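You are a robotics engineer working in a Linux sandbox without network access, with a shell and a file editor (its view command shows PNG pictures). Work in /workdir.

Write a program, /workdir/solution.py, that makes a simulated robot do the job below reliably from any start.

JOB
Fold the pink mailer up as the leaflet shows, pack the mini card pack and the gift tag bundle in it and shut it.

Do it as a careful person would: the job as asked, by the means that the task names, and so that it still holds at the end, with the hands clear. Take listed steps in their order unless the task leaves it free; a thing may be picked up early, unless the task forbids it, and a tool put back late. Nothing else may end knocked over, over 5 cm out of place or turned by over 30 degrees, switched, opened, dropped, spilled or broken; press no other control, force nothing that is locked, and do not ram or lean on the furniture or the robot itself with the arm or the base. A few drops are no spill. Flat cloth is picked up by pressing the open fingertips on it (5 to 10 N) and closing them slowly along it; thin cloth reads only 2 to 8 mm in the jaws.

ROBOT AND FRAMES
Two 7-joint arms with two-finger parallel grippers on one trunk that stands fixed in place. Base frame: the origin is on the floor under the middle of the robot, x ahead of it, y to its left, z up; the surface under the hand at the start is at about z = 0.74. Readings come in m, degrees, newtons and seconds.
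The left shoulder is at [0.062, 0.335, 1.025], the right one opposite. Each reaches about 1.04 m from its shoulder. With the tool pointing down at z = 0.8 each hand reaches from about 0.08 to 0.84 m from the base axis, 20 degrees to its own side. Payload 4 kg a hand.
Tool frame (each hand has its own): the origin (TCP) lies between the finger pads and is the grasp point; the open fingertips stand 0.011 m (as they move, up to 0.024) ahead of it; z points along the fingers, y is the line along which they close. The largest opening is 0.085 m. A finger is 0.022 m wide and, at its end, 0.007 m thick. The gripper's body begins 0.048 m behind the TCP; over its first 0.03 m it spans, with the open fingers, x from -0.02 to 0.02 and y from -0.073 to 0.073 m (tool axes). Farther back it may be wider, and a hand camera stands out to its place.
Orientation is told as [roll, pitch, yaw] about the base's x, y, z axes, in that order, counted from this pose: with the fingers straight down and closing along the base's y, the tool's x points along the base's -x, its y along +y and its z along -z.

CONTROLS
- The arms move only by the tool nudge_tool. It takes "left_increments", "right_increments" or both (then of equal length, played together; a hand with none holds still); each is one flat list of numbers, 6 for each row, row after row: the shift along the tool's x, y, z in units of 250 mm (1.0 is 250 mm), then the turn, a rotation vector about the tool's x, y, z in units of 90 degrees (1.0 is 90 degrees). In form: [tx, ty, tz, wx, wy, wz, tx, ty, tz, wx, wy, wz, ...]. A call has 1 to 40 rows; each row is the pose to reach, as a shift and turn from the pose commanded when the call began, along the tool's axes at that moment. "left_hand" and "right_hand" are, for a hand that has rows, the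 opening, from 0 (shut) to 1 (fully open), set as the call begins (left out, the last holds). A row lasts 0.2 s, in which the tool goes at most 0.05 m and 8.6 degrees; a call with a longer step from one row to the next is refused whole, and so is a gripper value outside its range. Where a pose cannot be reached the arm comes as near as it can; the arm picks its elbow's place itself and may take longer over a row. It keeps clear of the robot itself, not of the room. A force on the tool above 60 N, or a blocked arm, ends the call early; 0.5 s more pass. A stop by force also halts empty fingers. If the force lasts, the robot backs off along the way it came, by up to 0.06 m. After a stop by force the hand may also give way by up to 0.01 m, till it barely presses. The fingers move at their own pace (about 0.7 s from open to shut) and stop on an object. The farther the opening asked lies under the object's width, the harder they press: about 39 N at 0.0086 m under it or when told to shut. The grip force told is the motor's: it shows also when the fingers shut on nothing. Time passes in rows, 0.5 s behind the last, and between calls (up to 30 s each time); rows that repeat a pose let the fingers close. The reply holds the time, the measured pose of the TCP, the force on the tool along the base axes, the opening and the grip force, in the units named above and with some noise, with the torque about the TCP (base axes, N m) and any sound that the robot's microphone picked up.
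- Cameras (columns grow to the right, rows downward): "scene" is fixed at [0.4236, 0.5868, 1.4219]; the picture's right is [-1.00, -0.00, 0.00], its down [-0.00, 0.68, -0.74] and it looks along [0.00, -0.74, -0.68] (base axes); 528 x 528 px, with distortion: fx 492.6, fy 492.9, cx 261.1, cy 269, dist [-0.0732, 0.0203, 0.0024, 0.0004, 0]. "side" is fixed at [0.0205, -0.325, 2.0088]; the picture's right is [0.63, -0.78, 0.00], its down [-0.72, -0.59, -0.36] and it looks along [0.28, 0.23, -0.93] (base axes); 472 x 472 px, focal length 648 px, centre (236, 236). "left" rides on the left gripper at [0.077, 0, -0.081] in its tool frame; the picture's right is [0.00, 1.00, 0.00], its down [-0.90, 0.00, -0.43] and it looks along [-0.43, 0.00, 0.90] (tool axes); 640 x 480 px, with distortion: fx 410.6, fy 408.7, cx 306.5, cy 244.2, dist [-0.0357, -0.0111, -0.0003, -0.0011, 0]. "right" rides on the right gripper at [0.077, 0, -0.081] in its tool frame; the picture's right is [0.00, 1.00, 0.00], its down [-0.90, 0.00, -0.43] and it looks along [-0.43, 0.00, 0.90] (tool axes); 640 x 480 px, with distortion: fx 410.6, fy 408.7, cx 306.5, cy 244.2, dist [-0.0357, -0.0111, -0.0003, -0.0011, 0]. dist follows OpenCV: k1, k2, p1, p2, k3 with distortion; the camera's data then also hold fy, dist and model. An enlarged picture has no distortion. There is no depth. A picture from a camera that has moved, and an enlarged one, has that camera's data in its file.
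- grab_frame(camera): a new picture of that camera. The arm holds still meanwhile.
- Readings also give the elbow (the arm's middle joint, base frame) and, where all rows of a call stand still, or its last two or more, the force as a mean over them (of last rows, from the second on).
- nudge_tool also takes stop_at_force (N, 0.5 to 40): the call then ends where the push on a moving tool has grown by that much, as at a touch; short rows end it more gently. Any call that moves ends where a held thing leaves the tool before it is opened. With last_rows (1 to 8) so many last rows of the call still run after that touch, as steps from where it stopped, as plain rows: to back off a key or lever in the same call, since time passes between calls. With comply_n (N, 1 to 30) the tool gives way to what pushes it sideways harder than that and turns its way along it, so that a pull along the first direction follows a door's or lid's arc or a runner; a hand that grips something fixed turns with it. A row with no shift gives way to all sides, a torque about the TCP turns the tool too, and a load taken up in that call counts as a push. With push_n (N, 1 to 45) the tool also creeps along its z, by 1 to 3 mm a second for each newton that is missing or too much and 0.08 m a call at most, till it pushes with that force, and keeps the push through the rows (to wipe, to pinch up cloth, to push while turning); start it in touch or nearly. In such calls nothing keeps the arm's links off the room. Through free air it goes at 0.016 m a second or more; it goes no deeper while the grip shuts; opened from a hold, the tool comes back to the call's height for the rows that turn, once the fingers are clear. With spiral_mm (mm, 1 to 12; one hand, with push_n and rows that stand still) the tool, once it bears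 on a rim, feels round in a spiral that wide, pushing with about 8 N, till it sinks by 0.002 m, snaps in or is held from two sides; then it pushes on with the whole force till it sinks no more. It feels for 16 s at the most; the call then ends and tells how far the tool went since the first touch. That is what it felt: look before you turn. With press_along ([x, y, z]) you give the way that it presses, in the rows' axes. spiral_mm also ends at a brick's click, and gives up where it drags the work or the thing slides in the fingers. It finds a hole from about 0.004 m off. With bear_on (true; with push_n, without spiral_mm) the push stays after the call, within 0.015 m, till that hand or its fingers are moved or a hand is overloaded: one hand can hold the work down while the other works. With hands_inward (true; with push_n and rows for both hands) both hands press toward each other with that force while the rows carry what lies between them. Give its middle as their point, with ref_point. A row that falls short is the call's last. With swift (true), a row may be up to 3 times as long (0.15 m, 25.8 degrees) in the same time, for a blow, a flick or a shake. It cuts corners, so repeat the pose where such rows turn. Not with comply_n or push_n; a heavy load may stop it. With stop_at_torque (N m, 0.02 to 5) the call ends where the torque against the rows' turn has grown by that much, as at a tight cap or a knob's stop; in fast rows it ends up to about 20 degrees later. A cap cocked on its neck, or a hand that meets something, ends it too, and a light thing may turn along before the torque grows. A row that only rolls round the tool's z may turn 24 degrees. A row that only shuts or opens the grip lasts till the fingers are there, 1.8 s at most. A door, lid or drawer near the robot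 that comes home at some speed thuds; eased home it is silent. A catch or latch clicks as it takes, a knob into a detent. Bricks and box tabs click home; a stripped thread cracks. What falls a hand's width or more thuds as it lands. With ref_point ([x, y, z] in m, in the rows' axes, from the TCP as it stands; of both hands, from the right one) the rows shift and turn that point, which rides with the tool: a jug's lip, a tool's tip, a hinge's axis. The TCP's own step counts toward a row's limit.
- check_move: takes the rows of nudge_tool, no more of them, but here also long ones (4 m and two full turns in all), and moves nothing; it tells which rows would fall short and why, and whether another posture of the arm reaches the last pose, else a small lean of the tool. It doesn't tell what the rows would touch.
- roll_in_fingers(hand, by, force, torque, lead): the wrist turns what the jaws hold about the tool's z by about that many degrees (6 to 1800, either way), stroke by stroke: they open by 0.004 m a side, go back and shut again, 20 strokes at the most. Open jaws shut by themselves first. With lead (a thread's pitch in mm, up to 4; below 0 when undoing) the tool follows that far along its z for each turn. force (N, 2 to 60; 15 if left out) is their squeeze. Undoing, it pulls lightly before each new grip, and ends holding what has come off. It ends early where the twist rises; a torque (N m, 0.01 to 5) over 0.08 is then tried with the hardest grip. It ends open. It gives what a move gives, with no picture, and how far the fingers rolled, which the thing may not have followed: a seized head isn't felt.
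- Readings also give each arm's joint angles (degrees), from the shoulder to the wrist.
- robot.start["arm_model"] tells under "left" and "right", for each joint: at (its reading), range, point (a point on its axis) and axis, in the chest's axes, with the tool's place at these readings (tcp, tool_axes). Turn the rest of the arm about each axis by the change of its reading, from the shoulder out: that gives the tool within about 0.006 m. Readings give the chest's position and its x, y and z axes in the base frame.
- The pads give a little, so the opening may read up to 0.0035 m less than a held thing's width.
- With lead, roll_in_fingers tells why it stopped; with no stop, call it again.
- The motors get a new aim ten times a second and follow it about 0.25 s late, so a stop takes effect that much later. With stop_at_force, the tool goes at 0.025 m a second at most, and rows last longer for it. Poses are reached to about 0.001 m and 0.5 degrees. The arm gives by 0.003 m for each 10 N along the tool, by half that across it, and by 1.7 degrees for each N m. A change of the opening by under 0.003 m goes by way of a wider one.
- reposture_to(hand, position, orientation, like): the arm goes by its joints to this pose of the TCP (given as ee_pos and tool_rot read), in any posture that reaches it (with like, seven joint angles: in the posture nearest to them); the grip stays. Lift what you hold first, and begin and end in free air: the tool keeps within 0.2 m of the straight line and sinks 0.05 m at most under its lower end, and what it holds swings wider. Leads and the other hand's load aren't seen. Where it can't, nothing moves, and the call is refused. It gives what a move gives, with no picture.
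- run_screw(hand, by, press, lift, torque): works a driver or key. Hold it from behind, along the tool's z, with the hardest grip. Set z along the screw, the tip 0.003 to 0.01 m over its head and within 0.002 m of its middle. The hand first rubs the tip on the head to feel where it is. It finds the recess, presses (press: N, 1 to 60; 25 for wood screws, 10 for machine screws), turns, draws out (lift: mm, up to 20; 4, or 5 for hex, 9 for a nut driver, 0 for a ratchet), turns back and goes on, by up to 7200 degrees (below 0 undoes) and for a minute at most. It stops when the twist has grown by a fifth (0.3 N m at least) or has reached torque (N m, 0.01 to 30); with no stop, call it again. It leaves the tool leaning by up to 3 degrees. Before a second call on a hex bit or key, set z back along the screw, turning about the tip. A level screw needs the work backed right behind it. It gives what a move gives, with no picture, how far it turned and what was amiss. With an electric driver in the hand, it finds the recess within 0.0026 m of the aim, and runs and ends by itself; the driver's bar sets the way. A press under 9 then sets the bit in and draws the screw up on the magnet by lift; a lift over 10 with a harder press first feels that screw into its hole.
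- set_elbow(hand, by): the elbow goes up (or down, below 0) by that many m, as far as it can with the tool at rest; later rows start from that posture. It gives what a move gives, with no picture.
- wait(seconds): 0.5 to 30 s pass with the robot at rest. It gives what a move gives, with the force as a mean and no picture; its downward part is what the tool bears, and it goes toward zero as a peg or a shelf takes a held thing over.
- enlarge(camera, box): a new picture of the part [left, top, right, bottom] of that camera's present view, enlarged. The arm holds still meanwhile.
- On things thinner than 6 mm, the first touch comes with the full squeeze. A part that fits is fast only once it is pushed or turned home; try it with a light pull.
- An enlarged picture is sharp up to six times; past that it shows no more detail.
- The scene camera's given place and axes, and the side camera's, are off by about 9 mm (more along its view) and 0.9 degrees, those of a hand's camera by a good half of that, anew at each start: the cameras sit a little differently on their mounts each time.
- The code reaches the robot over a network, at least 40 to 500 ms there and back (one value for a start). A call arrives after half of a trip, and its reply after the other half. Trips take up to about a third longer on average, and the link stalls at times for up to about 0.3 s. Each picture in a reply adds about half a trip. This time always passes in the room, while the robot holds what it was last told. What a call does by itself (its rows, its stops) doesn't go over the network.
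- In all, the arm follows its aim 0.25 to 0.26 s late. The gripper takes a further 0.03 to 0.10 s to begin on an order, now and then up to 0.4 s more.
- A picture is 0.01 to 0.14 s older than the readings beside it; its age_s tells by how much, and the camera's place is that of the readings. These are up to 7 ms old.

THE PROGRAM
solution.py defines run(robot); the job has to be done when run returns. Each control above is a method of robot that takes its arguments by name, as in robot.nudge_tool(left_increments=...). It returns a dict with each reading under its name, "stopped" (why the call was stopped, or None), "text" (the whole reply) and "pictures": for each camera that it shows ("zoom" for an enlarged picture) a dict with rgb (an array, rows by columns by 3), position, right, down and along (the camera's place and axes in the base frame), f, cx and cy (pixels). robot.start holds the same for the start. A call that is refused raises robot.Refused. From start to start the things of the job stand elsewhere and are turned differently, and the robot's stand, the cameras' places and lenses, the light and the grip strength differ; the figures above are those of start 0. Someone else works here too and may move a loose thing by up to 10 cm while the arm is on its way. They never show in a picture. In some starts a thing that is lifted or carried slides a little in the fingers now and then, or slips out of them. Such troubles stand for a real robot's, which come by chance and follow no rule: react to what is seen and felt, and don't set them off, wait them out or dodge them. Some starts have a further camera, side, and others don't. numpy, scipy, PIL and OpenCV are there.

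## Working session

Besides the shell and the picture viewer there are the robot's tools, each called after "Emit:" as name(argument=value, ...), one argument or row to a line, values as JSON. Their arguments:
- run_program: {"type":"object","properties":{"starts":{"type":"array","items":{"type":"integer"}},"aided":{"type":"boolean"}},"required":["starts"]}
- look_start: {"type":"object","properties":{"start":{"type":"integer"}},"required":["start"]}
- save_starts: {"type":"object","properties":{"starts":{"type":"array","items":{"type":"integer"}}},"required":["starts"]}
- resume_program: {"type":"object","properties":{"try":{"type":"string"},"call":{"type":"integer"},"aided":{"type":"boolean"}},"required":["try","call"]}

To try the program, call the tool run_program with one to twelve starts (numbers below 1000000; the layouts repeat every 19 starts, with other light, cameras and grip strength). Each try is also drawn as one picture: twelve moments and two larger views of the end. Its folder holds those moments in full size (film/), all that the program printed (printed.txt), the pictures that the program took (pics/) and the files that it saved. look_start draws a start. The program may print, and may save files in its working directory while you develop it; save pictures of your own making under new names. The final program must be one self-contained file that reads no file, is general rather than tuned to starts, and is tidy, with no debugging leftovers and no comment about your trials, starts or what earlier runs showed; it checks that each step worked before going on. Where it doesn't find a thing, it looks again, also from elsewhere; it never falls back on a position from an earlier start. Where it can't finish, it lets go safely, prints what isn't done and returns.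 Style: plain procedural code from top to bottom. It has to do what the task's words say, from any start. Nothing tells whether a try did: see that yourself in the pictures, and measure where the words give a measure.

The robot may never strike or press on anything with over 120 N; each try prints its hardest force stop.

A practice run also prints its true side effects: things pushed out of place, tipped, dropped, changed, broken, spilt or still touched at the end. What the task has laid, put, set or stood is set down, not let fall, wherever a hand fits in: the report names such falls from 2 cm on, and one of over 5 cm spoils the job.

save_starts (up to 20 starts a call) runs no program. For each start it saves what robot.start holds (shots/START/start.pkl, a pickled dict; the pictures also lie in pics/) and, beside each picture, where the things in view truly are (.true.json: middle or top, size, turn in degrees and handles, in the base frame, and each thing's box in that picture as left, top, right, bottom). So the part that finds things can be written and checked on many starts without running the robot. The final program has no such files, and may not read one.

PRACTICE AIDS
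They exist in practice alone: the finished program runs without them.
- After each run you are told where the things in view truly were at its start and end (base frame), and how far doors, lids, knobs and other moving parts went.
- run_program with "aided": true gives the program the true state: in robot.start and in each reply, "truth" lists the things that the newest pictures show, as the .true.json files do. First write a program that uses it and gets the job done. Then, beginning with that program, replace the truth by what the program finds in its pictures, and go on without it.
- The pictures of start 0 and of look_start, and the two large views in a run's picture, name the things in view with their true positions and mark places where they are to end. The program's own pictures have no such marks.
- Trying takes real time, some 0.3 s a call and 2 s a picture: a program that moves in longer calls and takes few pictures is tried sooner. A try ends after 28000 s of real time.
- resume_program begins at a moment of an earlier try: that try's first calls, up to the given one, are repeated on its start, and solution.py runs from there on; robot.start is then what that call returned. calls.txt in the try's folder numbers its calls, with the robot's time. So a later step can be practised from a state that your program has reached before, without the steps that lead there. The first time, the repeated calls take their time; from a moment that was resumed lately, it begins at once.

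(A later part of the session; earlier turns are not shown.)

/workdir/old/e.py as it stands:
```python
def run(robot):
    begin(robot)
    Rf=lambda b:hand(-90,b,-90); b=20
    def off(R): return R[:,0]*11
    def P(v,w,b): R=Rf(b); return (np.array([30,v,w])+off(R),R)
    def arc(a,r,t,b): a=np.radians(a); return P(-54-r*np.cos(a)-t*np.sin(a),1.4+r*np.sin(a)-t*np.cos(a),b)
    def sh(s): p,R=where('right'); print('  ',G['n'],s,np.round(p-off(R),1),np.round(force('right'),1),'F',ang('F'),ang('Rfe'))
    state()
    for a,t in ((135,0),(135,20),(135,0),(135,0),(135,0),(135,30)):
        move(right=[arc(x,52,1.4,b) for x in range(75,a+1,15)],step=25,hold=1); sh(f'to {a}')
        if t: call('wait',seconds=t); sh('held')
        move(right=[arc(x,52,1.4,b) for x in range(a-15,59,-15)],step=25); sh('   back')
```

```bash
cd /workdir && ls && cat a_motion.py && cat mk lg
```

```text
a_motion.py
c_ops.py
chk.py
dev.py
dry.py
e.py
geo.py
lg
mk
old
pics
runs
shots
solution.py
start0
t2.py
t3.py
t5.py
t6.py
t7.py
v
import cv2
import numpy as np
from scipy.optimize import least_squares
from scipy.spatial.transform import Rotation

HANDS = ("left", "right")
SIDE = {"left": -1, "right": 1}
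OTHER = {"left": "right", "right": "left"}
U, V, W = np.eye(3)
CARD = 2.8
GIVE = 0.5
S = {}


class Failed(Exception):
    """A step that could not be done."""


# ---------------------------------------------------------------- motion

def turn(axis, degrees):
    return Rotation.from_rotvec(np.asarray(axis, float) * np.radians(degrees)).as_matrix()


def sin(degrees):
    return np.sin(np.radians(degrees))


def cos(degrees):
    return np.cos(np.radians(degrees))


def wrap(degrees, period=360):
    return (degrees + period / 2) % period - period / 2


def tip_ahead(gap):
    """How far the fingertips stand ahead of the TCP."""
    return np.sqrt(57.5 ** 2 - (gap / 2 - 5.7) ** 2) - 33.2


def axes_of(pose):
    """Tool axes of a pose, on the hand's own side."""
    twist, out, back = pose[3:]
    upright = np.array([[0, -1, 0], [-1, 0, 0], [0, 0, -1.0]])
    return turn([-back, out, 0], 1) @ turn(W, -twist) @ upright


def at(point, twist, out=0, back=0, x=0, y=0):
    """The pose that puts the fingertips' point (x, y) at the given place."""
    pose = np.array([*point, twist, out, back], float)
    pose[:3] -= axes_of(pose) @ [x, y, 0]
    return pose


def shifted(pose, *shift):
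    return pose + np.r_[shift, np.zeros(6 - len(shift))]


def frame_axes(hand):
    return turn(W, S["frame"][3]) @ np.diag([SIDE[hand], 1, 1])


def to_tool(hand, pose):
    """TCP and tool axes in the base frame."""
    axes = frame_axes(hand) @ axes_of(pose) @ np.diag([1, SIDE[hand], 1])
    tip = S["frame"][:3] + frame_axes(hand) @ pose[:3]
    return tip - axes[:, 2] * tip_ahead(S["gap"][hand]), axes


def to_pose(hand, tcp, axes):
    tip = frame_axes(hand).T @ (tcp + axes[:, 2] * tip_ahead(S["gap"][hand]) - S["frame"][:3])
    axes = frame_axes(hand).T @ axes
    wrist = -axes[:, 2]
    lean = wrist[:2] * np.degrees(np.arccos(min(wrist[2], 1))) / max(np.hypot(*wrist[:2]), 1e-9)
    camera = turn([lean[1], -lean[0], 0], 1) @ axes[:, 0]
    twist = (np.degrees(np.arctan2(-camera[0], -camera[1])) + 50) % 360 - 50
    return np.r_[tip, twist, lean]


def measured(hand):
    reply = S["reply"]
    axes = Rotation.from_euler("xyz", reply[hand + "_tool_rot"], degrees=True).as_matrix() @ np.diag([-1, 1, -1])
    return np.array(reply[hand + "_ee_pos"]) * 1000, axes


def where(hand):
    return to_pose(hand, *measured(hand))


def aim(hand):
    return to_pose(hand, *S["aim"][hand])


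def force(hand):
    return frame_axes(hand).T @ np.array(S["reply"][hand + "_ft_force"])


def width(hand):
    return S["reply"][hand + "_gripper_width"] * 1000


def call(name, **arguments):
    reply = getattr(S["robot"], name)(**arguments)
    if "left_ee_pos" in reply:
        S["reply"] = reply
    return reply


def move(paths, gaps=None, step=45, rest=0, press=None, **options):
    """Lead the hands through their lists of poses together; tell whether they got to the end."""
    paths = dict(paths)
    for hand in paths:
        if hand in S["loaded"] and np.linalg.norm(force(hand)) < 2.2:
            S["aim"][hand] = measured(hand)
            S["loaded"].discard(hand)
    for hand, gap in (gaps or {}).items():
        paths.setdefault(hand, [aim(hand)])
        S["gap"][hand] = gap
        options[hand + "_hand"] = gap / 85
    rows = {hand: [S["aim"][hand]] for hand in paths}
    for i in range(max(len(path) for path in paths.values())):
        legs = {hand: (to_pose(hand, *rows[hand][-1]), np.asarray(path[min(i, len(path) - 1)], float))
                for hand, path in paths.items()}
        count = 1
        for hand, (a, b) in legs.items():
            tools = [to_tool(hand, a + (b - a) * t) for t in np.linspace(0, 1, 9)]
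            for (p, first), (q, second) in zip(tools, tools[1:]):
                angle = np.degrees(Rotation.from_matrix(first.T @ second).magnitude())
                count = max(count, int(8 * max(np.linalg.norm(q - p) / step, angle / 8.2)) + 1)
        for hand, (a, b) in legs.items():
            rows[hand] += [to_tool(hand, a + (b - a) * (j + 1) / count) for j in range(count)]
    rows = {hand: row[1:] + row[-1:] * rest for hand, row in rows.items()}
    for first in range(0, len(rows[hand]), 40):
        arguments = dict(options)
        for hand in rows:
            origin, axes = S["aim"][hand]
            part = rows[hand][first:first + 40]
            arguments[hand + "_increments"] = [
                float(value) for p, turned in part
                for value in np.r_[axes.T @ (p - origin) / 250,
                                   Rotation.from_matrix(axes.T @ turned).as_rotvec() / (np.pi / 2)]]
            if press is not None:
                arguments["press_along"] = [float(value) for value in axes.T @ frame_axes(hand) @ press]
            S["aim"][hand] = part[-1]
        reply = call("nudge_tool", **arguments)
        short = bool(reply["stopped"]) or "out of reach" in reply["text"]
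        if short or "push_n" in options:
            for hand in rows:
                tcp, axes = measured(hand)
                S["aim"][hand] = tcp - GIVE * np.array(reply[hand + "_ft_force"]), axes
                S["loaded"].add(hand)
        if short:
            return False
    return True


def begin(robot):
    S.clear()
    S.update(robot=robot, reply=robot.start, loaded=set(), frame=np.array([400, 0, 740, -90.0]))
    S["gap"] = {hand: max(0, width(hand)) for hand in HANDS}
    S["aim"] = {hand: measured(hand) for hand in HANDS}
#!/usr/bin/env python3
import sys,pickle,glob
res=None
if len(sys.argv)>2:
    d=glob.glob('/workdir/runs/'+(sys.argv[1] if '_' in sys.argv[1] else '%03d_*'%int(sys.argv[1])))[0]; res=pickle.load(open(d+'/kept.pkl','rb'))[int(sys.argv[2])]; print(d)
src=''.join(open(f).read() for f in sorted(glob.glob('/workdir/[a-d]_*.py')))
open('/workdir/solution.py','w').write('RESUME=%r\n'%res+src+open('/workdir/dev.py').read()+open('/workdir/e.py').read())
compile(open('/workdir/solution.py').read(),'s','exec')
#!/bin/bash
date +%T; cd /workdir; for d in $(ls -d runs/* | tail -${1:-1}); do echo $d; cat $d/log.txt; done
```

```bash
cd /workdir && cat c_ops.py && cat dev.py && cat e.py
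```

```text
# ---------------------------------------------------------------- folding

def hold_down(hand, pose, newtons):
    """Press the card on the table with the shut fingers, from just above."""
    move({hand: [shifted(pose, 0, 0, 3)]}, step=20)
    move({hand: [aim(hand)]}, rest=7, press=-W, push_n=newtons, comply_n=2)


def let_up(hand, height=25):
    move({hand: [shifted(where(hand), 0, 0, height)]}, step=15)


def pry(hand, edge, inward, twist, touch, radius, newtons, angles):
    """Bend a flat panel up: press a fingertip's side against its edge and lift it by friction."""
    lean = 6 * inward[:2]
    start = at(edge - 0.7 * W, twist, *lean, *touch)
    move({hand: [shifted(start, *(5 * W - 5 * inward))]}, step=25)
    move({hand: [shifted(start, *(-5 * inward)), shifted(start, *(inward * newtons / 2.4))]}, step=3)
    move({hand: [aim(hand)]}, rest=1, press=inward, push_n=newtons)
    for last in angles:
        first = np.degrees(np.arcsin((where(hand)[2] - start[2] - 0.2 * max(0, force(hand)[2])) / radius))
        here = aim(hand)
        arc = [radius * (inward * (cos(first) - cos(a)) + W * (sin(a) - sin(first)))
               for a in np.linspace(first, last, 3)[1:]]
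        middle = (first + last) / 2
        move({hand: [shifted(here, *point) for point in arc]}, step=8,
             press=inward * cos(middle) - W * sin(middle), push_n=newtons)


def crease(hand, direction, newtons):
    """Keep a fold pressed long enough for the card to take it."""
    move({hand: [aim(hand)]}, rest=9, press=direction, push_n=newtons)
    call("wait", seconds=8); show()


def behind(u, radius, angle, twist, out, back):
    """Fingertips on the outer face of the back wall or lid, with the wall at this angle."""
    return at((u, 54 + radius * cos(angle) + 1.4 * sin(angle), 1.4 + radius * sin(angle) - 1.4 * cos(angle)),
              twist, out, back, x=-11)


def before(u, radius, angle, back):
    """Fingertips on the outer face of the front wall, with the wall at this angle."""
    return at((u, -54 - radius * cos(angle) - 1.4 * sin(angle), 1.4 + radius * sin(angle) - 1.4 * cos(angle)),
              0, 0, back, x=-11)


def start_front_wall():
    on_base = at((-25, 35, 6.3), 0, 30)
    move({"left": [shifted(on_base, 0, 0, 30)], "right": [at((28, -120, 25), 0, 0, 6, x=-11)]},
         gaps={"left": 0, "right": 0})
    hold_down("left", on_base, 34)
    pry("right", np.array([28, -113, 0.0]), V, 0, (-11, 0), 59, 12, (10, 21, 33))
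    move({"right": [shifted(aim("right"), 0, -24, -6)]}, step=10)
    let_up("left", 35)


def raise_back_wall():
    on_wall, on_base, on_side = at((10, -96, 6.3), 0, 15), at((45, -22, 6.3), 0, 25), at((180, -10, 6.3), 0, 20)
    move({"right": [at((120, -120, 70), 0), at((200, 40, 100), 135), at((160, 178, 50), 270, 40, x=-11)],
          "left": [aim("left"), shifted(on_wall, 0, 0, 30)]})
    move({"left": [shifted(on_wall, 0, 0, 14)]})
    move({"left": [shifted(on_wall, 0, 0, -5)]}, step=5); state()
    move({"right": [at((140, 178, 19), 270, 45, x=-11), at((116, 178, 20), 270, 45, x=-11)]}, step=15)
    move({"right": [at((98, 172, 52), 270, 58, x=-11)]}, step=15)
    move({"right": [at((70, 162, 75), 258, 70, 8, x=-11)]}, step=15)
    move({"left": [shifted(on_wall, 0, 0, 28), shifted(on_base, 0, 0, 28)]}, step=20)
    hold_down("left", on_base, 25); state()
    path = [behind(70, 125, 50, 228, 72, 24), behind(68, 120, 70, 200, 60, 24), behind(65, 115, 90, 180, 50, 15)]
    for p in path: move({"right": [p]}, step=20)
    move({"right": [behind(68, 120, 70, 190, 55, 18), behind(72, 125, 47, 200, 68, 25)]}, step=20)
    let_up("left")
    move({"left": [shifted(on_side, 0, 0, 25)]})
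    hold_down("left", on_side, 34); state()


def overfold_back_wall():
    move({"right": [behind(68, 120, 70, 190, 55, 18), behind(65, 110, 92, 180, 48, 15),
                    behind(60, 75, 115, 180, 35, 5), behind(50, 54, 128, 180, 25, 0), behind(50, 52, 139, 180, 25, 0)]}, step=20)
    crease("right", -sin(18) * V - cos(18) * W, 21)
    move({"right": [behind(50, 54, 132, 180, 25, 0), behind(55, 60, 115, 180, 30, 8), behind(62, 90, 95, 180, 42, 14), behind(65, 110, 72, 180, 50, 18)]}, step=20)


def raise_front_wall():
    on_base = at((60, 22, 8.5), 0, 52, -4)
    let_up("left")
    move({"left": [shifted(on_base, 90, -15, 25), shifted(on_base, 0, 0, 12)],
          "right": [at((200, 110, 110), 180, 40, 10), at((240, -20, 120), 90, 15), at((120, -110, 80), 0),
                    at((35, -125, 25), 0, 0, -20, x=-11)]})
    hold_down("left", on_base, 25)
    move({"right": [at((35, -123, 8.3), 0, 0, -20, x=-11), at((35, -108, 8.3), 0, 0, -20, x=-11)]}, step=8)
    move({"right": [before(35, 52, a, -20) for a in (20, 35, 50, 65, 80, 95, 110, 125, 138)]}, step=15)
    crease("right", sin(18) * V - cos(18) * W, 20)
    move({"right": [before(35, 52, a, -20) for a in (135, 120, 100, 80, 60)]}, step=20)


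def on_ear(end, angle, out, back, height=15):
    """Fingertips on the outer face of the front (end -1) or back (end 1) ear, with the ear at this angle."""
    reach = 1.4 + 11 * abs(cos(angle)) + 5 * abs(sin(angle))
    return np.array([85 + 32 * cos(angle) + reach * sin(angle), end * (57 - 32 * sin(angle) + reach * cos(angle)),
                     height, 0, out, back])


def fold_ears(hand):
    front = [on_ear(-1, *row) for row in ((-45, 0, -14), (0, 0, -14), (30, 10, -11), (60, 25, -5), (90, 35, 0),
                                          (125, 38, 2), (150, 40, 4), (172, 40, 5))]
    back = [on_ear(1, *row, 19) for row in ((-45, 58, 18), (0, 58, 18), (30, 58, 10), (60, 58, 0), (90, 58, -8),
                                            (125, 58, -14), (155, 57, -19), (180, 57, -20))]
    move({hand: [shifted(front[0], 0, -10, 50), front[0]]})
    move({hand: front[1:]}, step=20); state()
    move({hand: [front[6], front[5], front[4], shifted(front[4], 35, 10, 5), shifted(back[3], 55, 0, 10),
                 shifted(back[0], 55, 0, 10), back[0]]}, step=35)
    move({hand: back[1:]}, step=20); state()
    move({hand: [back[6], back[5], back[4], shifted(back[4], 45, -10, 10)]}, step=30); state()


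def grip_front_wall(hand):
    grip = np.array([45, -55.8, 36, 90, 25, -3.0])
    move({hand: [np.array([140, -30, 105, 30, 25, -5]), shifted(grip, 25, 0, 55)]}, gaps={hand: 44})
    move({hand: [grip]}, step=25)
    move({}, gaps={hand: 0}, rest=2)


def leave_front_wall(hand):
    move({}, gaps={hand: 30})
    move({hand: [shifted(aim(hand), 25, 0, 55), np.array([170, -40, 105, 30, 20, -5])]})


def straighten_back_wall():
    move({"left": [np.array([175, 20, 70, 0, 50, 10]), np.array([170, 108, 105, 0, 52, 24]), np.array([105, 108, 110, 0, 52, 24])]})
    move({"left": [np.array([105, 58, 110, 0, 52, 24])]}, step=15)
    move({"left": [np.array([110, 85, 110, 0, 52, 24]), np.array([180, 80, 105, 0, 45, 15]), np.array([225, 20, 70, 0, 10, 0])]}); state()


def raise_side(hand):
    move({hand: [at((225, 0, 60), 0, 0, y=7), at((222, 0, 25), 0, -6, y=7)]}, gaps={hand: 0})
    pry(hand, np.array([211.3, 0, 0.0]), -U, 0, (0, 7), 61, 8, (12, 28, 44, 58))
    move({hand: [shifted(aim(hand), 20, 0, -8), at((225, 0, 25), 0, 15, y=7), at((222, 0, 11), 0, 30, y=7)]}, step=15)


def roll_side(hand):
    under = lambda angle, out, gap, r=90: at((88.3 + r * cos(angle) + 3 * sin(angle), 0, 1.4 + r * sin(angle)), 0, out, -angle / 11, y=gap / 2 + 7)
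    move({hand: [at((200, 0, 12), 0, 35, y=7), under(15, 35, 0), under(30, 35, 0), under(45, 35, 0), under(60, 30, 0, 86)]}, step=20)
    move({hand: [under(62, 28, 44, 86)]}, gaps={hand: 44})
    spiral = [at((u, 0, w), 0, out, -8, y=22) for u, w, out in
              ((87, 83, 18), (76, 81, 18), (67, 76, 18), (60, 66, 18), (56, 55, 15), (55, 42, 10), (58, 29, 5), (63, 20, 0))]
    move({hand: [under(75, 22, 44, 84)] + spiral}, step=10)
    move({}, gaps={hand: 0}, rest=1)
    move({}, gaps={hand: 26})
    top = np.array([85, 0, 70, 0, 0, -8.0])
    move({hand: [shifted(top, 0, 0, 3)]}, step=25)
    move({hand: [top]}, gaps={hand: 0})
    move({hand: [aim(hand)]}, rest=12, press=-W, push_n=22, comply_n=2)
    let_up(hand, 20)


def grip_lid(hand):
    grip = np.array([58, 55, 98, 90, 85, 0.0])
    move({hand: [np.array([190, 0, 120, 45, 40, 0]), shifted(grip, 90, 0, 8)]}, gaps={hand: 60})
    move({hand: [grip]}, step=30)
    move({}, gaps={hand: 0}, rest=2)


def on_tuck(angle, back):
    """Fingertips on the outer face of the tuck flap, with the lid upright and the flap at this angle."""
    return at((0, 55 - 42 * sin(angle) + 1.4 * cos(angle), 165 + 42 * cos(angle) + 1.4 * sin(angle)), 0, 0, back,
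              x=np.interp(angle, (60, 120), (11, -11)))


def fold_tuck(hand):
    path = [on_tuck(angle, back) for angle, back in ((0, 0), (30, 0), (60, -5), (90, -10), (120, -15), (150, -20), (178, -20))]
    move({hand: [np.array([120, -10, 200, 0, 0, 0]), shifted(path[0], 50, -30, 40), shifted(path[0], 0, 18, 35), shifted(path[0], 0, 18)]}, gaps={hand: 0})
    move({hand: path}, step=15)
    call("wait", seconds=10); show()
    move({hand: [path[-2], path[-3], shifted(path[-4], 0, -10, 10)]}, step=20)


def on_wing(angle, out, back):
    reach = 1.4 + 11 * abs(cos(angle)) + 2 * abs(sin(angle))
    return np.array([77 + 34 * cos(angle) + reach * sin(angle), 55 - 34 * sin(angle) + reach * cos(angle), 120, 0, out, back])


def fold_wing(hand):
    path = [on_wing(*row) for row in ((-30, 72, 10), (0, 72, 10), (30, 72, 5), (60, 72, 0), (90, 72, -5), (125, 72, -12),
                                      (155, 72, -18), (178, 72, -18))]
    move({hand: [np.array([175, 0, 150, 0, 50, 0]), shifted(path[0], 60, 10), path[0]]}, gaps={hand: 0})
    move({hand: path[1:]}, step=15)
    call("wait", seconds=3); show()
    move({hand: [path[6], path[5], path[4], shifted(path[4], 50, -10)]}, step=25)


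def grip_side_wall(hand):
    grip = np.array([85, -26, 38, 0, 0, -22.0])
    move({hand: [np.array([130, -50, 110, 0, 15, -20]), shifted(grip, 0, -18, 45)]}, gaps={hand: 36})
    move({hand: [grip]}, step=25)
    move({}, gaps={hand: 0}, rest=2)


def on_lid(angle, radius, out=0, back=0):
    return at((0, 55 - radius * sin(angle) + 1.4 * cos(angle), 60.4 + radius * cos(angle) + 1.4 * sin(angle)), 0, out, back, x=11)

# ---- dev hooks
import pickle
np.set_printoptions(suppress=True,linewidth=200)
LOG=[]; KEPT={}; T={}; TRACE=[]
def log(*a):
    LOG.append(' '.join(str(x) for x in a).replace(', ',' ')); open('log.txt','w').write('\n'.join(LOG)+'\n')
SH={'front wall':'F','back wall':'B','lid':'lid','tuck flap':'tuck'}
for _s in('left','right'):
    for _a,_b in(('front ear','fe'),('back ear','be'),('outer wall','o'),('wall top','t'),('inner wall','i'),('lid wing','w')): SH[_s+' '+_a]=_s[0].upper()+_b
def note(t):
    if t: T.clear()
    for x in (t['things'] if isinstance(t,dict) else t or []): T[x['name'].replace('pink mailer ','')]=x
def angles(): return {SH[n]:T[n]['now'] for n in SH if n in T}
_call=call
def call(name,**k):
    r=_call(name,**k); S['n']=S.get('n',0)+1; note(r.get('truth'))
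    odd=[l for l in r['text'].split('\n') if not any(l.startswith(s) for s in('clock','left_','right_','chest','left joints','right joints'))]
    if odd and name not in('grab_frame','enlarge'): log('   !',S['n'],[o[:48] if o.startswith('stopped in') and 'as was asked' in o else o[:200] for o in odd])
    if name!='nudge_tool': keep()
    return r
def keep():
    KEPT[S['n']]=pickle.dumps({k:v for k,v in S.items() if k not in('robot','reply')}); pickle.dump(KEPT,open('kept.pkl','wb'))
    TRACE.append(dict(n=S['n'],frame=S['frame'].copy(),tool={h:measured(h) for h in HANDS},gap={h:width(h) for h in HANDS},A=angles(),q={h:S['reply'][h+'_joint angles'] for h in HANDS})); pickle.dump(TRACE,open('trace.pkl','wb'))
_move=move
def move(paths,*a,**k):
    ok=_move(paths,*a,**k); keep()
    if S.get('verbose',True): show('',[h for h in HANDS if h in paths or h in (k.get('gaps') or {})])
    return ok
LAST={}
def show(tag='',hs=HANDS):
    s=f"{S['n']:3d} {S['reply']['clock']:.0f}s {tag}"
    for h in hs:
        p=where(h); s+=f" {h[0].upper()}{np.round(p[:3],1).tolist()}{np.round(p[3:]).astype(int).tolist()} F{np.round(force(h),1).tolist()}"+(f" g{width(h):.0f}" if S['gap'][h] or width(h)>0.5 else '')
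    A=angles(); s+=' '+' '.join(f'{n}={v:.0f}' for n,v in A.items() if abs(v-LAST.get(n,0))>0.9); LAST.update({n:v for n,v in A.items() if abs(v-LAST.get(n,0))>0.9})
    log(s)
def state(cam='side'):
    if cam: call('grab_frame',camera=cam)
    s=' '.join(f'{n}={v:.0f}' for n,v in angles().items() if abs(v)>0.9); m=T.get('pink mailer')
    if m: s+=f" | box {np.round(frame_axes('right').T@(np.array(m['centre'])*1000-S['frame'][:3])).tolist()} yaw {m['yaw']} tilt {m['tilt']}"
    log(S['n'],'   STATE',s)
def true_frame(cam='side'):
    import geo_panels
def reframe(cam='side'):
    if cam: call('grab_frame',camera=cam)
    P={'right inner wall':(183.1,0),'left inner wall':(-183.1,0),'right outer wall':(118,0),'left outer wall':(-118,0),'right wall top':(151,0),'left wall top':(-151,0),'back wall':(0,83.5),'lid':(0,165.4),'tuck flap':(0,243.6),'left back ear':(-108.6,82.1),'right back ear':(108.6,82.1),'pink mailer':(0,0),'left lid wing':(-98.6,166),'right lid wing':(98.6,166)}
    a=[P[k] for k in P if k in T and T[k]['centre'][2]<0.7435]; b=[T[k]['centre'][:2] for k in P if k in T and T[k]['centre'][2]<0.7435]
    Q={'front wall':(0,-54),'back wall':(0,54),'right outer wall':(88.3,0),'left outer wall':(-88.3,0)}
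    a+=[Q[k] for k in Q if k in T]; b+=[T[k]['pivot'][:2] for k in Q if k in T]
    a=np.array(a)@[1,1j]; b=np.array(b)@[1000,1000j]
    if len(a)<3: m=T['pink mailer']; S['frame']=np.array([m['centre'][0]*1000,m['centre'][1]*1000,740,m['yaw']])
    else:
        e=((b-b.mean())*np.conj(a-a.mean())).sum(); e/=abs(e); o=b.mean()-e*a.mean(); S['frame']=np.array([o.real,o.imag,740,np.degrees(np.angle(e))])
    log(S['n'],'   frame',S['frame'].round(1).tolist(),len(a)); keep()
def snap(box,cam='scene'): return call('enlarge',camera=cam,box=box)
def start(robot):
    if 'left_ee_pos' not in robot.start: robot.start.update({k:v for k,v in robot.wait(seconds=0.5).items() if k!='pictures'}); extra=1
    else: extra=0
    begin(robot); S['n']=0; note(robot.start.get('truth'))
    if RESUME: S.update(pickle.loads(RESUME))
    S['n']+=extra
def run(robot):
    start(robot); hand='left'
    top=np.array([83,0,64,0,0,-8.])
    move({hand:[shifted(top,0,0,8)]},gaps={hand:0},rest=1)
    for n in (8,18,30):
        move({hand:[aim(hand)]},rest=6,press=-W,push_n=n); log(S['reply']['text'][-60:],[k for k in S['reply'] if 'left' not in k and 'right' not in k])
    move({hand:[shifted(top,0,0,15)]},step=10); state()
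```

```bash
cd /workdir && cat dry.py && cat t7.py && cat geo.py && ./lg 2 | cut -c1-260
```

```text
import glob,geo,numpy as np,cv2
exec(''.join(open(f).read() for f in sorted(glob.glob('/workdir/[a-d]_*.py'))))
class Mock:
    def __init__(s): s.r={'stopped':None,'text':'','clock':0}; s.rows=[]
    def put(s,h,p,R):
        s.r.update({h+'_ee_pos':p/1000,h+'_tool_rot':Rotation.from_matrix(R@np.diag([-1,1,-1])).as_euler('xyz',degrees=True),h+'_ft_force':[0,0,0]})
    def nudge_tool(s,**k):
        P={h:measured(h) for h in HANDS}; n=max(len(k.get(h+'_increments',[])) for h in HANDS)//6
        for h in HANDS:
            if h+'_hand' in k: s.r[h+'_gripper_width']=k[h+'_hand']*0.085
        for i,t in [(i,t) for i in range(n) for t in (.33,.67,1)]:
            for h in HANDS:
                if h+'_increments' in k:
                    d=np.r_[np.zeros(6),k[h+'_increments']].reshape(-1,6); d=d[i]*(1-t)+d[i+1]*t; p,R=P[h]; s.put(h,p+R@d[:3]*250,R@Rotation.from_rotvec(d[3:]*np.pi/2).as_matrix())
            s.rows.append(({h:measured(h) for h in HANDS},dict(S['gap']),[h for h in HANDS if h+'_increments' in k]))
        s.r['clock']+=0.2*n+0.7; return s.r
    def wait(s,seconds): s.r['clock']+=seconds; return s.r
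def state(*a): pass
show=log=reframe=state
A={}; Q={}; LIM=5; PICS=[]; NM=[0]; SKIP=[]
def setup(left,right,x0=440,gl=0,gr=0):
    m=Mock(); S.clear(); S.update(robot=m,reply=m.r,loaded=set(),frame=np.array([x0,0,740,-90.]),gap={'left':gl,'right':gr},aim={},hand_lag=0)
    for h,p in(('left',left),('right',right)):
        p=np.array(p,float); S['aim'][h]=to_tool(h,p); m.put(h,*S['aim'][h]); m.r[h+'_gripper_width']=S['gap'][h]/1000
        Q[h]=geo.track(h,[(*boxed(h,to_tool(h,[120,30,170,t,0,0]),0),0) for t in np.linspace(0,p[3],4)]+[(*boxed(h,S['aim'][h],0),0)],x0)[1]
def boxed(h,t,g):
    B=turn(W,S['frame'][3]).T; return B@(t[0]+t[1][:,2]*tip_ahead(g)-S['frame'][:3]),B@t[1]
_move=move
def move(paths,gaps=None,**k):
    m=S['robot']; m.rows=[]; ok=_move(paths,gaps,**k); best={}; jm={}; NM[0]+=1; prev=None
    for T,G,act in m.rows:
        H={h:(*boxed(h,T[h],G[h]),G[h]) for h in HANDS}
        key=[np.round(x[0]).tolist()+np.round(x[1],2).ravel().tolist() for x in H.values()]
        if key==prev: continue
        prev=key
        for w in geo.clear(H,A,LIM,SKIP).replace('hands ','hands:').split():
            n,d=w.split('='); n=n.replace('+/','/').replace('-/','/')
            if n[0]!='h' and n[0] not in [a[0] for a in act]: continue
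            if n[0]=='h': n='hands'
            best[n]=min(best.get(n,99),float(d))
        for h in act:
            Q[h],e,a,_=geo.ik(h,*T[h],Q[h],12); rg=np.array(geo.ARM[h]['range']); mg=np.minimum(Q[h]-rg[:,0],rg[:,1]-Q[h])
            if mg.min()<min(10,jm.get(h,(99,))[0]) or e>2 and e>jm.get(h,(0,0,0))[2]: jm[h]=(int(mg.min()),'j%d'%(mg.argmin()+1),round(e))
    if best or jm: print(NM[0],f"{m.r['clock']:.0f}s",' '.join(f"{h[0].upper()}{np.round(aim(h)).astype(int).tolist()}".replace(', ',',') for h in act),' '.join(f'{n}={d:.0f}' for n,d in best.items()),jm or '')
    if NM[0] in WANT: PICS.append(geo.draw(H,A,*VIEW))
    return ok
WANT=(); VIEW=(-60,25)
def pics():
    ims=PICS+[PICS[0]*0]*(-len(PICS)%4 if len(PICS)>4 else 0); cv2.imwrite('v/a.png',np.vstack([np.hstack(ims[i:i+4]) for i in range(0,len(ims),4)]))
def do(f,*a,skip='',**ang):
    A.update(ang); SKIP[:]=skip.split(); print('--',f.__name__,*a); f(*a)
exec(open('dry.py').read())
LIM=7; WANT=(10,25,26,30,31,34,40,41); setup([85,0,80,0,0,-8],[45,-55.8,36,90,25,-3])
A.update(F=87,B=88,Lfe=90,Lbe=90,Rfe=90,Rbe=90,Lo=90,Lt=90,Li=90)
do(leave_front_wall,'right')
do(grip_front_wall,'left')
do(raise_side,'right',skip='Ri')
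do(roll_side,'right',skip='Ro Rt Ri')
do(leave_front_wall,'left',Ro=90,Rt=90,Ri=90)
do(grip_lid,'left',B=90)
do(fold_tuck,'right',skip='tuck')
do(fold_wing,'right',tuck=103,skip='Rw')
do(grip_side_wall,'right',Rw=92)
move({},gaps={'left':40}); move({'left':[shifted(aim('left'),100,0,10)]})
do(fold_wing,'left',skip='Lw')
pics()
import numpy as np, cv2, pickle, functools
from scipy.spatial import cKDTree, ConvexHull
from scipy.spatial.transform import Rotation as Rot
U,V,W=np.eye(3)
def rot(axis,deg):
    a=np.array(axis,float); return Rot.from_rotvec(a/np.linalg.norm(a)*np.radians(deg)).as_matrix()
def tip_ahead(gap): return np.sqrt(57.5**2-(gap/2-5.7)**2)-33.2
def prism(poly,x0,x1,d=2.5):
    poly=np.array(poly,float); E=[]
    for a,b in zip(poly,np.roll(poly,-1,0)):
        n=int(np.linalg.norm(b-a)/d)+1; E+=[a+(b-a)*i/n for i in range(n)]
    E=np.array(E); xs=np.linspace(x0,x1,int((x1-x0)/d)+2)
    P=[np.c_[np.full(len(E),x),E] for x in xs]
    lo,hi=poly.min(0),poly.max(0); g=np.array([(y,h) for y in np.arange(lo[0],hi[0],d*1.5) for h in np.arange(lo[1],hi[1],d*1.5)])
    g=g[[cv2.pointPolygonTest(poly.astype('f4'),(float(a),float(b)),False)>0 for a,b in g]]
    if len(g): P+=[np.c_[np.full(len(g),x),g] for x in (x0,x1)]
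    return np.vstack(P)
def link(a,b,r=6):
    c=np.array([(np.cos(t),np.sin(t)) for t in np.arange(0,6.28,0.785)])*r; p=np.vstack([c+a,c+b]); return p[ConvexHull(p).vertices]
def cyl(r,h0,h1,d=7):
    t=np.arange(0,6.283,d/r); return np.vstack([np.c_[r*np.cos(t),r*np.sin(t),np.full(len(t),h)] for h in np.linspace(h0,h1,int((h1-h0)/d)+2)])
@functools.lru_cache(200)
def cloud(gap):
    """parts, in tool axes from the fingertip centre"""
    g=gap/2; t=tip_ahead(gap); out={}
    k=np.array([np.interp(gap,[0,42,85],[55,62,64]),np.interp(gap,[0,42,85],[66,78,92])+t])
    for s,n in((1,'+'),(-1,'-')):
        m=np.array([1,s,1])
        out['pad'+n]=np.vstack([prism([(g,0),(g+7,0),(g+7,38),(g,38)],-11,11,1.5),prism([(g+7,6.5),(g+13,6.5),(g+13,38),(g+7,38)],-8,8,2)])*m
        out['link'+n]=np.vstack([prism([(g,38),(g+14,38),(g+28,45),(g+20,53),(g,48)],-13.5,13.5),prism(link((g+7,45),(12.7,82+t)),-19.5,19.5,3),prism(link((g+25,50),k),-13.5,13.5,3)])*m
    out['palm']=prism([(-22,50+t),(22,50+t),(42,85+t),(37,100+t),(-37,100+t),(-42,85+t)],-16,16,4)
    out['body']=np.vstack([cyl(37.5,100+t,145+t),cyl(25,100+t,101+t),cyl(46,146+t,300+t,12)])
    out['block']=prism([(-18,84+t),(18,84+t),(18,126+t),(-18,126+t)],-55,-31,4)
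    c=prism([(-21,-13),(21,-13),(21,13),(-21,13)],-13,13,4)@rot(V,25.5).T+[83,0,100+t]
    out['cam']=np.vstack([c,np.linspace([37,0,128+t],[72,0,110+t],10),prism([(-46,150+t),(46,150+t),(46,185+t),(-46,185+t)],40,75,8)])
    return {n:p*[1,1,-1] for n,p in out.items()}
def hand_pts(p,R,gap): return {n:q@R.T+p for n,q in cloud(round(float(gap))).items()}
EAR=[(0,3),(46,3),(50,6),(50,41),(25,55.2),(0,57)]
WING=[(0,2.8),(10.8,4.6),(22.8,11.7),(35.6,24.6),(50,46.6),(50,80.6),(0,98.4)]
def rect(a,b,c,d): return [(a,c),(b,c),(b,d),(a,d)]
def panels(A):
    """name -> (origin, axes (columns: x, y, inner normal), polygon)"""
    a=lambda n:A.get(n,0); P={}
    P['base']=(np.array([0,0,1.4]),np.eye(3),rect(-88.3,88.3,-54,54))
    def child(name,par,o,out,poly):
        po,pR,_=P[par]; out=np.array([*out,0.]); ax=np.cross(out,W); t=np.radians(a(name))
        x=out*np.cos(t)+W*np.sin(t); n=W*np.cos(t)-out*np.sin(t); y=np.abs(ax)
        P[name]=(po+pR@np.array([*o,0.]),pR@np.array([x,y,n]).T,poly)
    child('F','base',(0,-54),(0,-1),rect(0,59,-85,85)); child('B','base',(0,54),(0,1),rect(0,59,-85,85))
    child('lid','B',(59,0),(1,0),rect(0,104.5,-77,77))
    child('tuck','lid',(104.5,0),(1,0),[(0,-72.5),(37,-72.5),(46.6,-66.2),(53,-56.4),(53,56.4),(46.6,66.2),(37,72.5),(0,72.5)])
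    for s,S in((1,'R'),(-1,'L')):
        child(S+'fe','F',(0,85*s),(0,s),EAR); child(S+'be','B',(0,85*s),(0,s),EAR); child(S+'w','lid',(0,77*s),(0,s),WING)
        child(S+'o','base',(88.3*s,0),(s,0),rect(0,59.1,-55.3,55.3)); child(S+'t',S+'o',(59.1,0),(1,0),rect(0,6.6,-51.6,51.6))
        child(S+'i',S+'t',(6.6,0),(1,0),[(0,-51.6),(57.3,-48.3),(57.3,48.3),(0,51.6)])
    return P
def pdist(Q,pan):
    o,R,poly=pan; q=(Q-o)@R; poly=np.array(poly,float); e=np.roll(poly,-1,0)-poly
    d=q[:,None,:2]-poly; t=np.clip((d*e).sum(-1)/(e*e).sum(-1),0,1); edge=np.linalg.norm(d-t[...,None]*e,axis=-1).min(1)
    cr=e[:,0]*d[...,1]-e[:,1]*d[...,0]; inside=(cr>=0).all(1)|(cr<=0).all(1)
    dz=np.abs(q[:,2])-1.4
    return np.where(inside,np.maximum(dz,-edge),np.hypot(edge,np.maximum(dz,0)))
def clear(H,A,lim=8,skip=()):
    """H: {'left':(p,R,gap)}; lists the near pairs"""
    P=panels(A); out=[]; C={h:hand_pts(*x) for h,x in H.items()}
    for h,parts in C.items():
        for n,Q in parts.items():
            if Q[:,2].min()<lim: out.append((Q[:,2].min(),h[0]+':'+n,'table'))
            for m,pan in P.items():
                if m in skip: continue
                near=Q[np.abs((Q-pan[0])@pan[1][:,2])<lim+2]
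                if len(near):
                    d=pdist(near,pan).min()
                    if d<lim: out.append((d,h[0]+':'+n,m))
    if len(C)==2:
        a,b=C.values(); names=[n for n in b for _ in b[n]]; T=cKDTree(np.vstack(list(b.values()))); best=(1e9,)
        for n,Q in a.items():
            d,i=T.query(Q,distance_upper_bound=60); j=d.argmin()
            if d[j]<min(best[0],60): best=(d[j],'hands '+n,names[i[j]])
        if best[0]<30: out.append(best)
    return ' '.join(f'{a}/{b}={d:.1f}' for d,a,b in sorted(out))
def draw(H,A,az=-60,el=25,S=1.1,size=(440,400),c=(0,10,90)):
    d=-np.array([np.cos(np.radians(el))*np.cos(np.radians(az)),np.cos(np.radians(el))*np.sin(np.radians(az)),np.sin(np.radians(el))]); r=np.array([-np.sin(np.radians(az)),np.cos(np.radians(az)),0]); dn=np.cross(d,r)
    pts=[];col=[]
    for m,(o,R,poly) in panels(A).items():
        q=prism(poly,0,0.01,0.55); q=q[q[:,0]==0]; Q=o+q[:,1:]@R[:,:2].T; poly=np.array(poly,'f4')
        e=np.array([abs(cv2.pointPolygonTest(poly,(float(a),float(b)),True))<0.8 for a,b in q[:,1:]])
        pts.append(Q); col.append(np.where(e[:,None],[60,20,90],np.array([190,150,240])*(0.65+0.35*abs(R[:,2]@[0.3,0.5,0.8]))))
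    for h,x in H.items():
        for n,Q in hand_pts(*x).items():
            for k in((0,0),(1,0),(0,1),(1,1)): pts.append(Q+r*k[0]/S+dn*k[1]/S); col.append(np.tile((200,90,0) if h=='left' else (0,110,0) ,(len(Q),1))*(0.4 if 'pad' in n else 1))
    Q=np.vstack(pts)-c; col=np.vstack(col); o=np.argsort(-Q@d); x=(Q@r*S+size[0]/2).astype(int)[o]; y=(Q@dn*S+size[1]/2).astype(int)[o]; k=(x>=0)&(x<size[0])&(y>=0)&(y<size[1])
    im=np.full((size[1],size[0],3),255,'u1'); im[y[k],x[k]]=col[o][k]; return im
S5=pickle.load(open('/workdir/shots/5/start.pkl','rb')); ARM=S5['arm_model']
def fk(h,q):
    m=ARM[h]; R=np.eye(3); t=np.zeros(3); P=[];Ax=[]
    for i in range(7):
        p=R@np.array(m['point'][i])+t; a=R@np.array(m['axis'][i]); a/=np.linalg.norm(a); P.append(p);Ax.append(a)
        r=Rot.from_rotvec(a*np.radians(q[i]-m['at'][i])).as_matrix(); R=r@R; t=r@(t-p)+p
    return (R@np.array(m['tcp'])+t+[0,0,1.025])*1000,R@np.array(m['tool_axes']).T,(np.array(P)+[0,0,1.025])*1000,np.array(Ax)
def ik(h,p,R,q,it=40):
    q=np.array(q,float); rg=np.array(ARM[h]['range'])
    for k in range(it):
        t,Rt,P,Ax=fk(h,q); e=np.r_[(p-t)/300,Rot.from_matrix(R@Rt.T).as_rotvec()]
        J=np.r_[np.cross(Ax,t-P).T/300,Ax.T]; Ji=np.linalg.solve(J.T@J+1e-4*np.eye(7),J.T)
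        push=np.clip(25-(q-rg[:,0]),0,None)-np.clip(25-(rg[:,1]-q),0,None)
        dq=np.degrees(Ji@e)+(np.eye(7)-Ji@J)@push*0.15; q=np.clip(q+dq*min(1,15/np.abs(dq).max()),rg[:,0],rg[:,1])
        if np.abs(dq).max()<0.02: break
    t,Rt,P,_=fk(h,q); return q,np.linalg.norm(p-t),np.degrees(Rot.from_matrix(R@Rt.T).magnitude()),P
def track(h,poses,x0=450,y0=0,q=None):
    """follows poses (tip,R,gap) in the box frame from the start posture"""
    B=rot(W,-90); q=np.array(ARM[h]['at']) if q is None else q; rg=np.array(ARM[h]['range']); out=[]
    for p,R,gap in poses:
        p1=B@(np.array(p,float)-R[:,2]*tip_ahead(gap))+[x0,y0,740]; R1=B@R; p0,R0,_,_=fk(h,q); w=Rot.from_matrix(R0.T@R1).as_rotvec(); n=int(max(np.linalg.norm(w)/0.2,np.linalg.norm(p1-p0)/60))+1
        for i in range(1,n+1): q,e,a,P=ik(h,p0+(p1-p0)*i/n,R0@Rot.from_rotvec(w*i/n).as_matrix(),q,12 if i<n else 40)
        m=np.minimum(q-rg[:,0],rg[:,1]-q); out.append(f"q{np.round(q).astype(int).tolist()} margin j{m.argmin()+1} {m.min():.0f} err {e:.0f}/{a:.0f} elbow {P[3].round().astype(int).tolist()} wrist {P[5].round().astype(int).tolist()}".replace(', ',' '))
    return out,q
def hand(cam,lean=0,toward=0):
    x=np.array([np.cos(np.radians(cam)),np.sin(np.radians(cam)),0]); z=-W; t=np.radians(toward)
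    return rot([-np.sin(t),np.cos(t),0],lean)@np.array([x,np.cross(z,x),z]).T
03:29:09
runs/033_start5
 94 171s  L[106.6 -1.7 74.3][0 18 -8] F[0.9 -0.6 1.8] g44 F=87 B=86 Lfe=90 Lbe=89 Lo=87 Lt=6 Li=36 Lw=1 Rfe=89 Rbe=89
 95 172s  L[96.9 -1.2 72.2][0 18 -8] F[1.3 0.8 1.7] g44 lid=1 Lbe=90 Lo=90 Lt=10 Li=41
 96 173s  L[87.8 -1.5 67.7][0 18 -8] F[1.4 0.5 4.1] g45 Lt=15 Li=52
 97 174s  L[81.1 -1.0 60.3][0 18 -9] F[0.6 -0.5 4.8] g46 Lt=31 Li=59
 98 175s  L[77.3 -1.1 50.8][0 15 -8] F[0.2 -1.3 3.8] g46 Lt=59 Li=57
 99 176s  L[77.1 -1.2 37.7][0 10 -8] F[0.9 -0.1 1.8] g44 Lo=89 Lt=77 Li=54
100 177s  L[79.9 -1.2 25.3][0 5 -8] F[-1.4 0.1 1.9] g44 Lt=91 Li=56
101 178s  L[87.8 -1.4 15.0][0 0 -8] F[-3.8 -0.4 2.5] g45 Lt=98 Li=63
102 179s  L[80.3 -1.7 14.6][0 1 -8] F[-7.1 -1.0 9.4] g25 
103 180s  L[84.4 -0.7 14.5][0 1 -8] F[2.4 -1.0 9.8] g12 Lt=70 Li=108
104    STATE F=87 B=86 Lfe=90 Lbe=90 Lo=90 Lt=78 Li=102 Lw=1 Rfe=89 Rbe=89 | box [1.0 1.0 2.0] yaw -88.0 tilt 0
105 182s  L[83.6 -1.8 8.8][0 0 -8] F[0.3 -0.5 -0.3] g31 Lt=79 Li=100
106    STATE F=87 B=86 Lfe=90 Lbe=90 Lo=90 Lt=79 Li=100 Lw=1 Rfe=89 Rbe=89 | box [1.0 1.0 2.0] yaw -88.0 tilt 0
107 184s  L[85.0 -0.4 81.3][0 0 -8] F[1.0 0.2 -0.6] g31 
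108    STATE F=87 lid=1 Lfe=90 Lbe=90 Lo=90 Lt=80 Li=100 Lw=1 Rfe=89 Rbe=89 | box [1.0 1.0 2.0] yaw -88.0 tilt 0
runs/034_start5
109 186s  L[82.1 -0.8 71.2][0 0 -8] F[-0.8 -0.4 -0.3] F=87 B=86 Lfe=90 Lo=90 Lt=77 Li=102 Lw=1 Rfe=89 Rbe=89
   ! 110 ['heard: click click']
110 188s  L[81.8 -0.5 63.8][0 0 -8] F[0.3 -2.4 8.4] Lt=81 Li=98
] [0.0 1.0 0.0] [-0.0001 0.0 1.0]]
heard: click click ['stopped' 'text' 'clock' 'chest position' 'chest axes' 'heard' 'truth' 'pictures']
111 190s  L[80.9 -0.5 63.0][0 0 -8] F[0.8 -4.3 19.1] Lt=86 Li=93
: [[1.0 0.0 0.0003] [0.0 1.0 0.0] [-0.0003 0.0 1.0]] ['stopped' 'text' 'clock' 'chest position' 'chest axes' 'truth' 'pictures']
112 192s  L[80.7 -0.3 62.1][0 0 -8] F[2.0 -5.8 29.0] Lt=94 Li=86
: [[1.0 0.0 0.0005] [0.0 1.0 0.0] [-0.0005 0.0 1.0]] ['stopped' 'text' 'clock' 'chest position' 'chest axes' 'truth' 'pictures']
113 193s  L[85.8 -4.2 79.6][0 0 -8] F[-0.2 0.5 0.8] Li=86
114    STATE F=87 B=86 Lfe=89 Lo=90 Lt=94 Li=86 Lw=1 Rfe=89 Rbe=89 | box [1.0 -0.0 2.0] yaw -88.0 tilt 0
```

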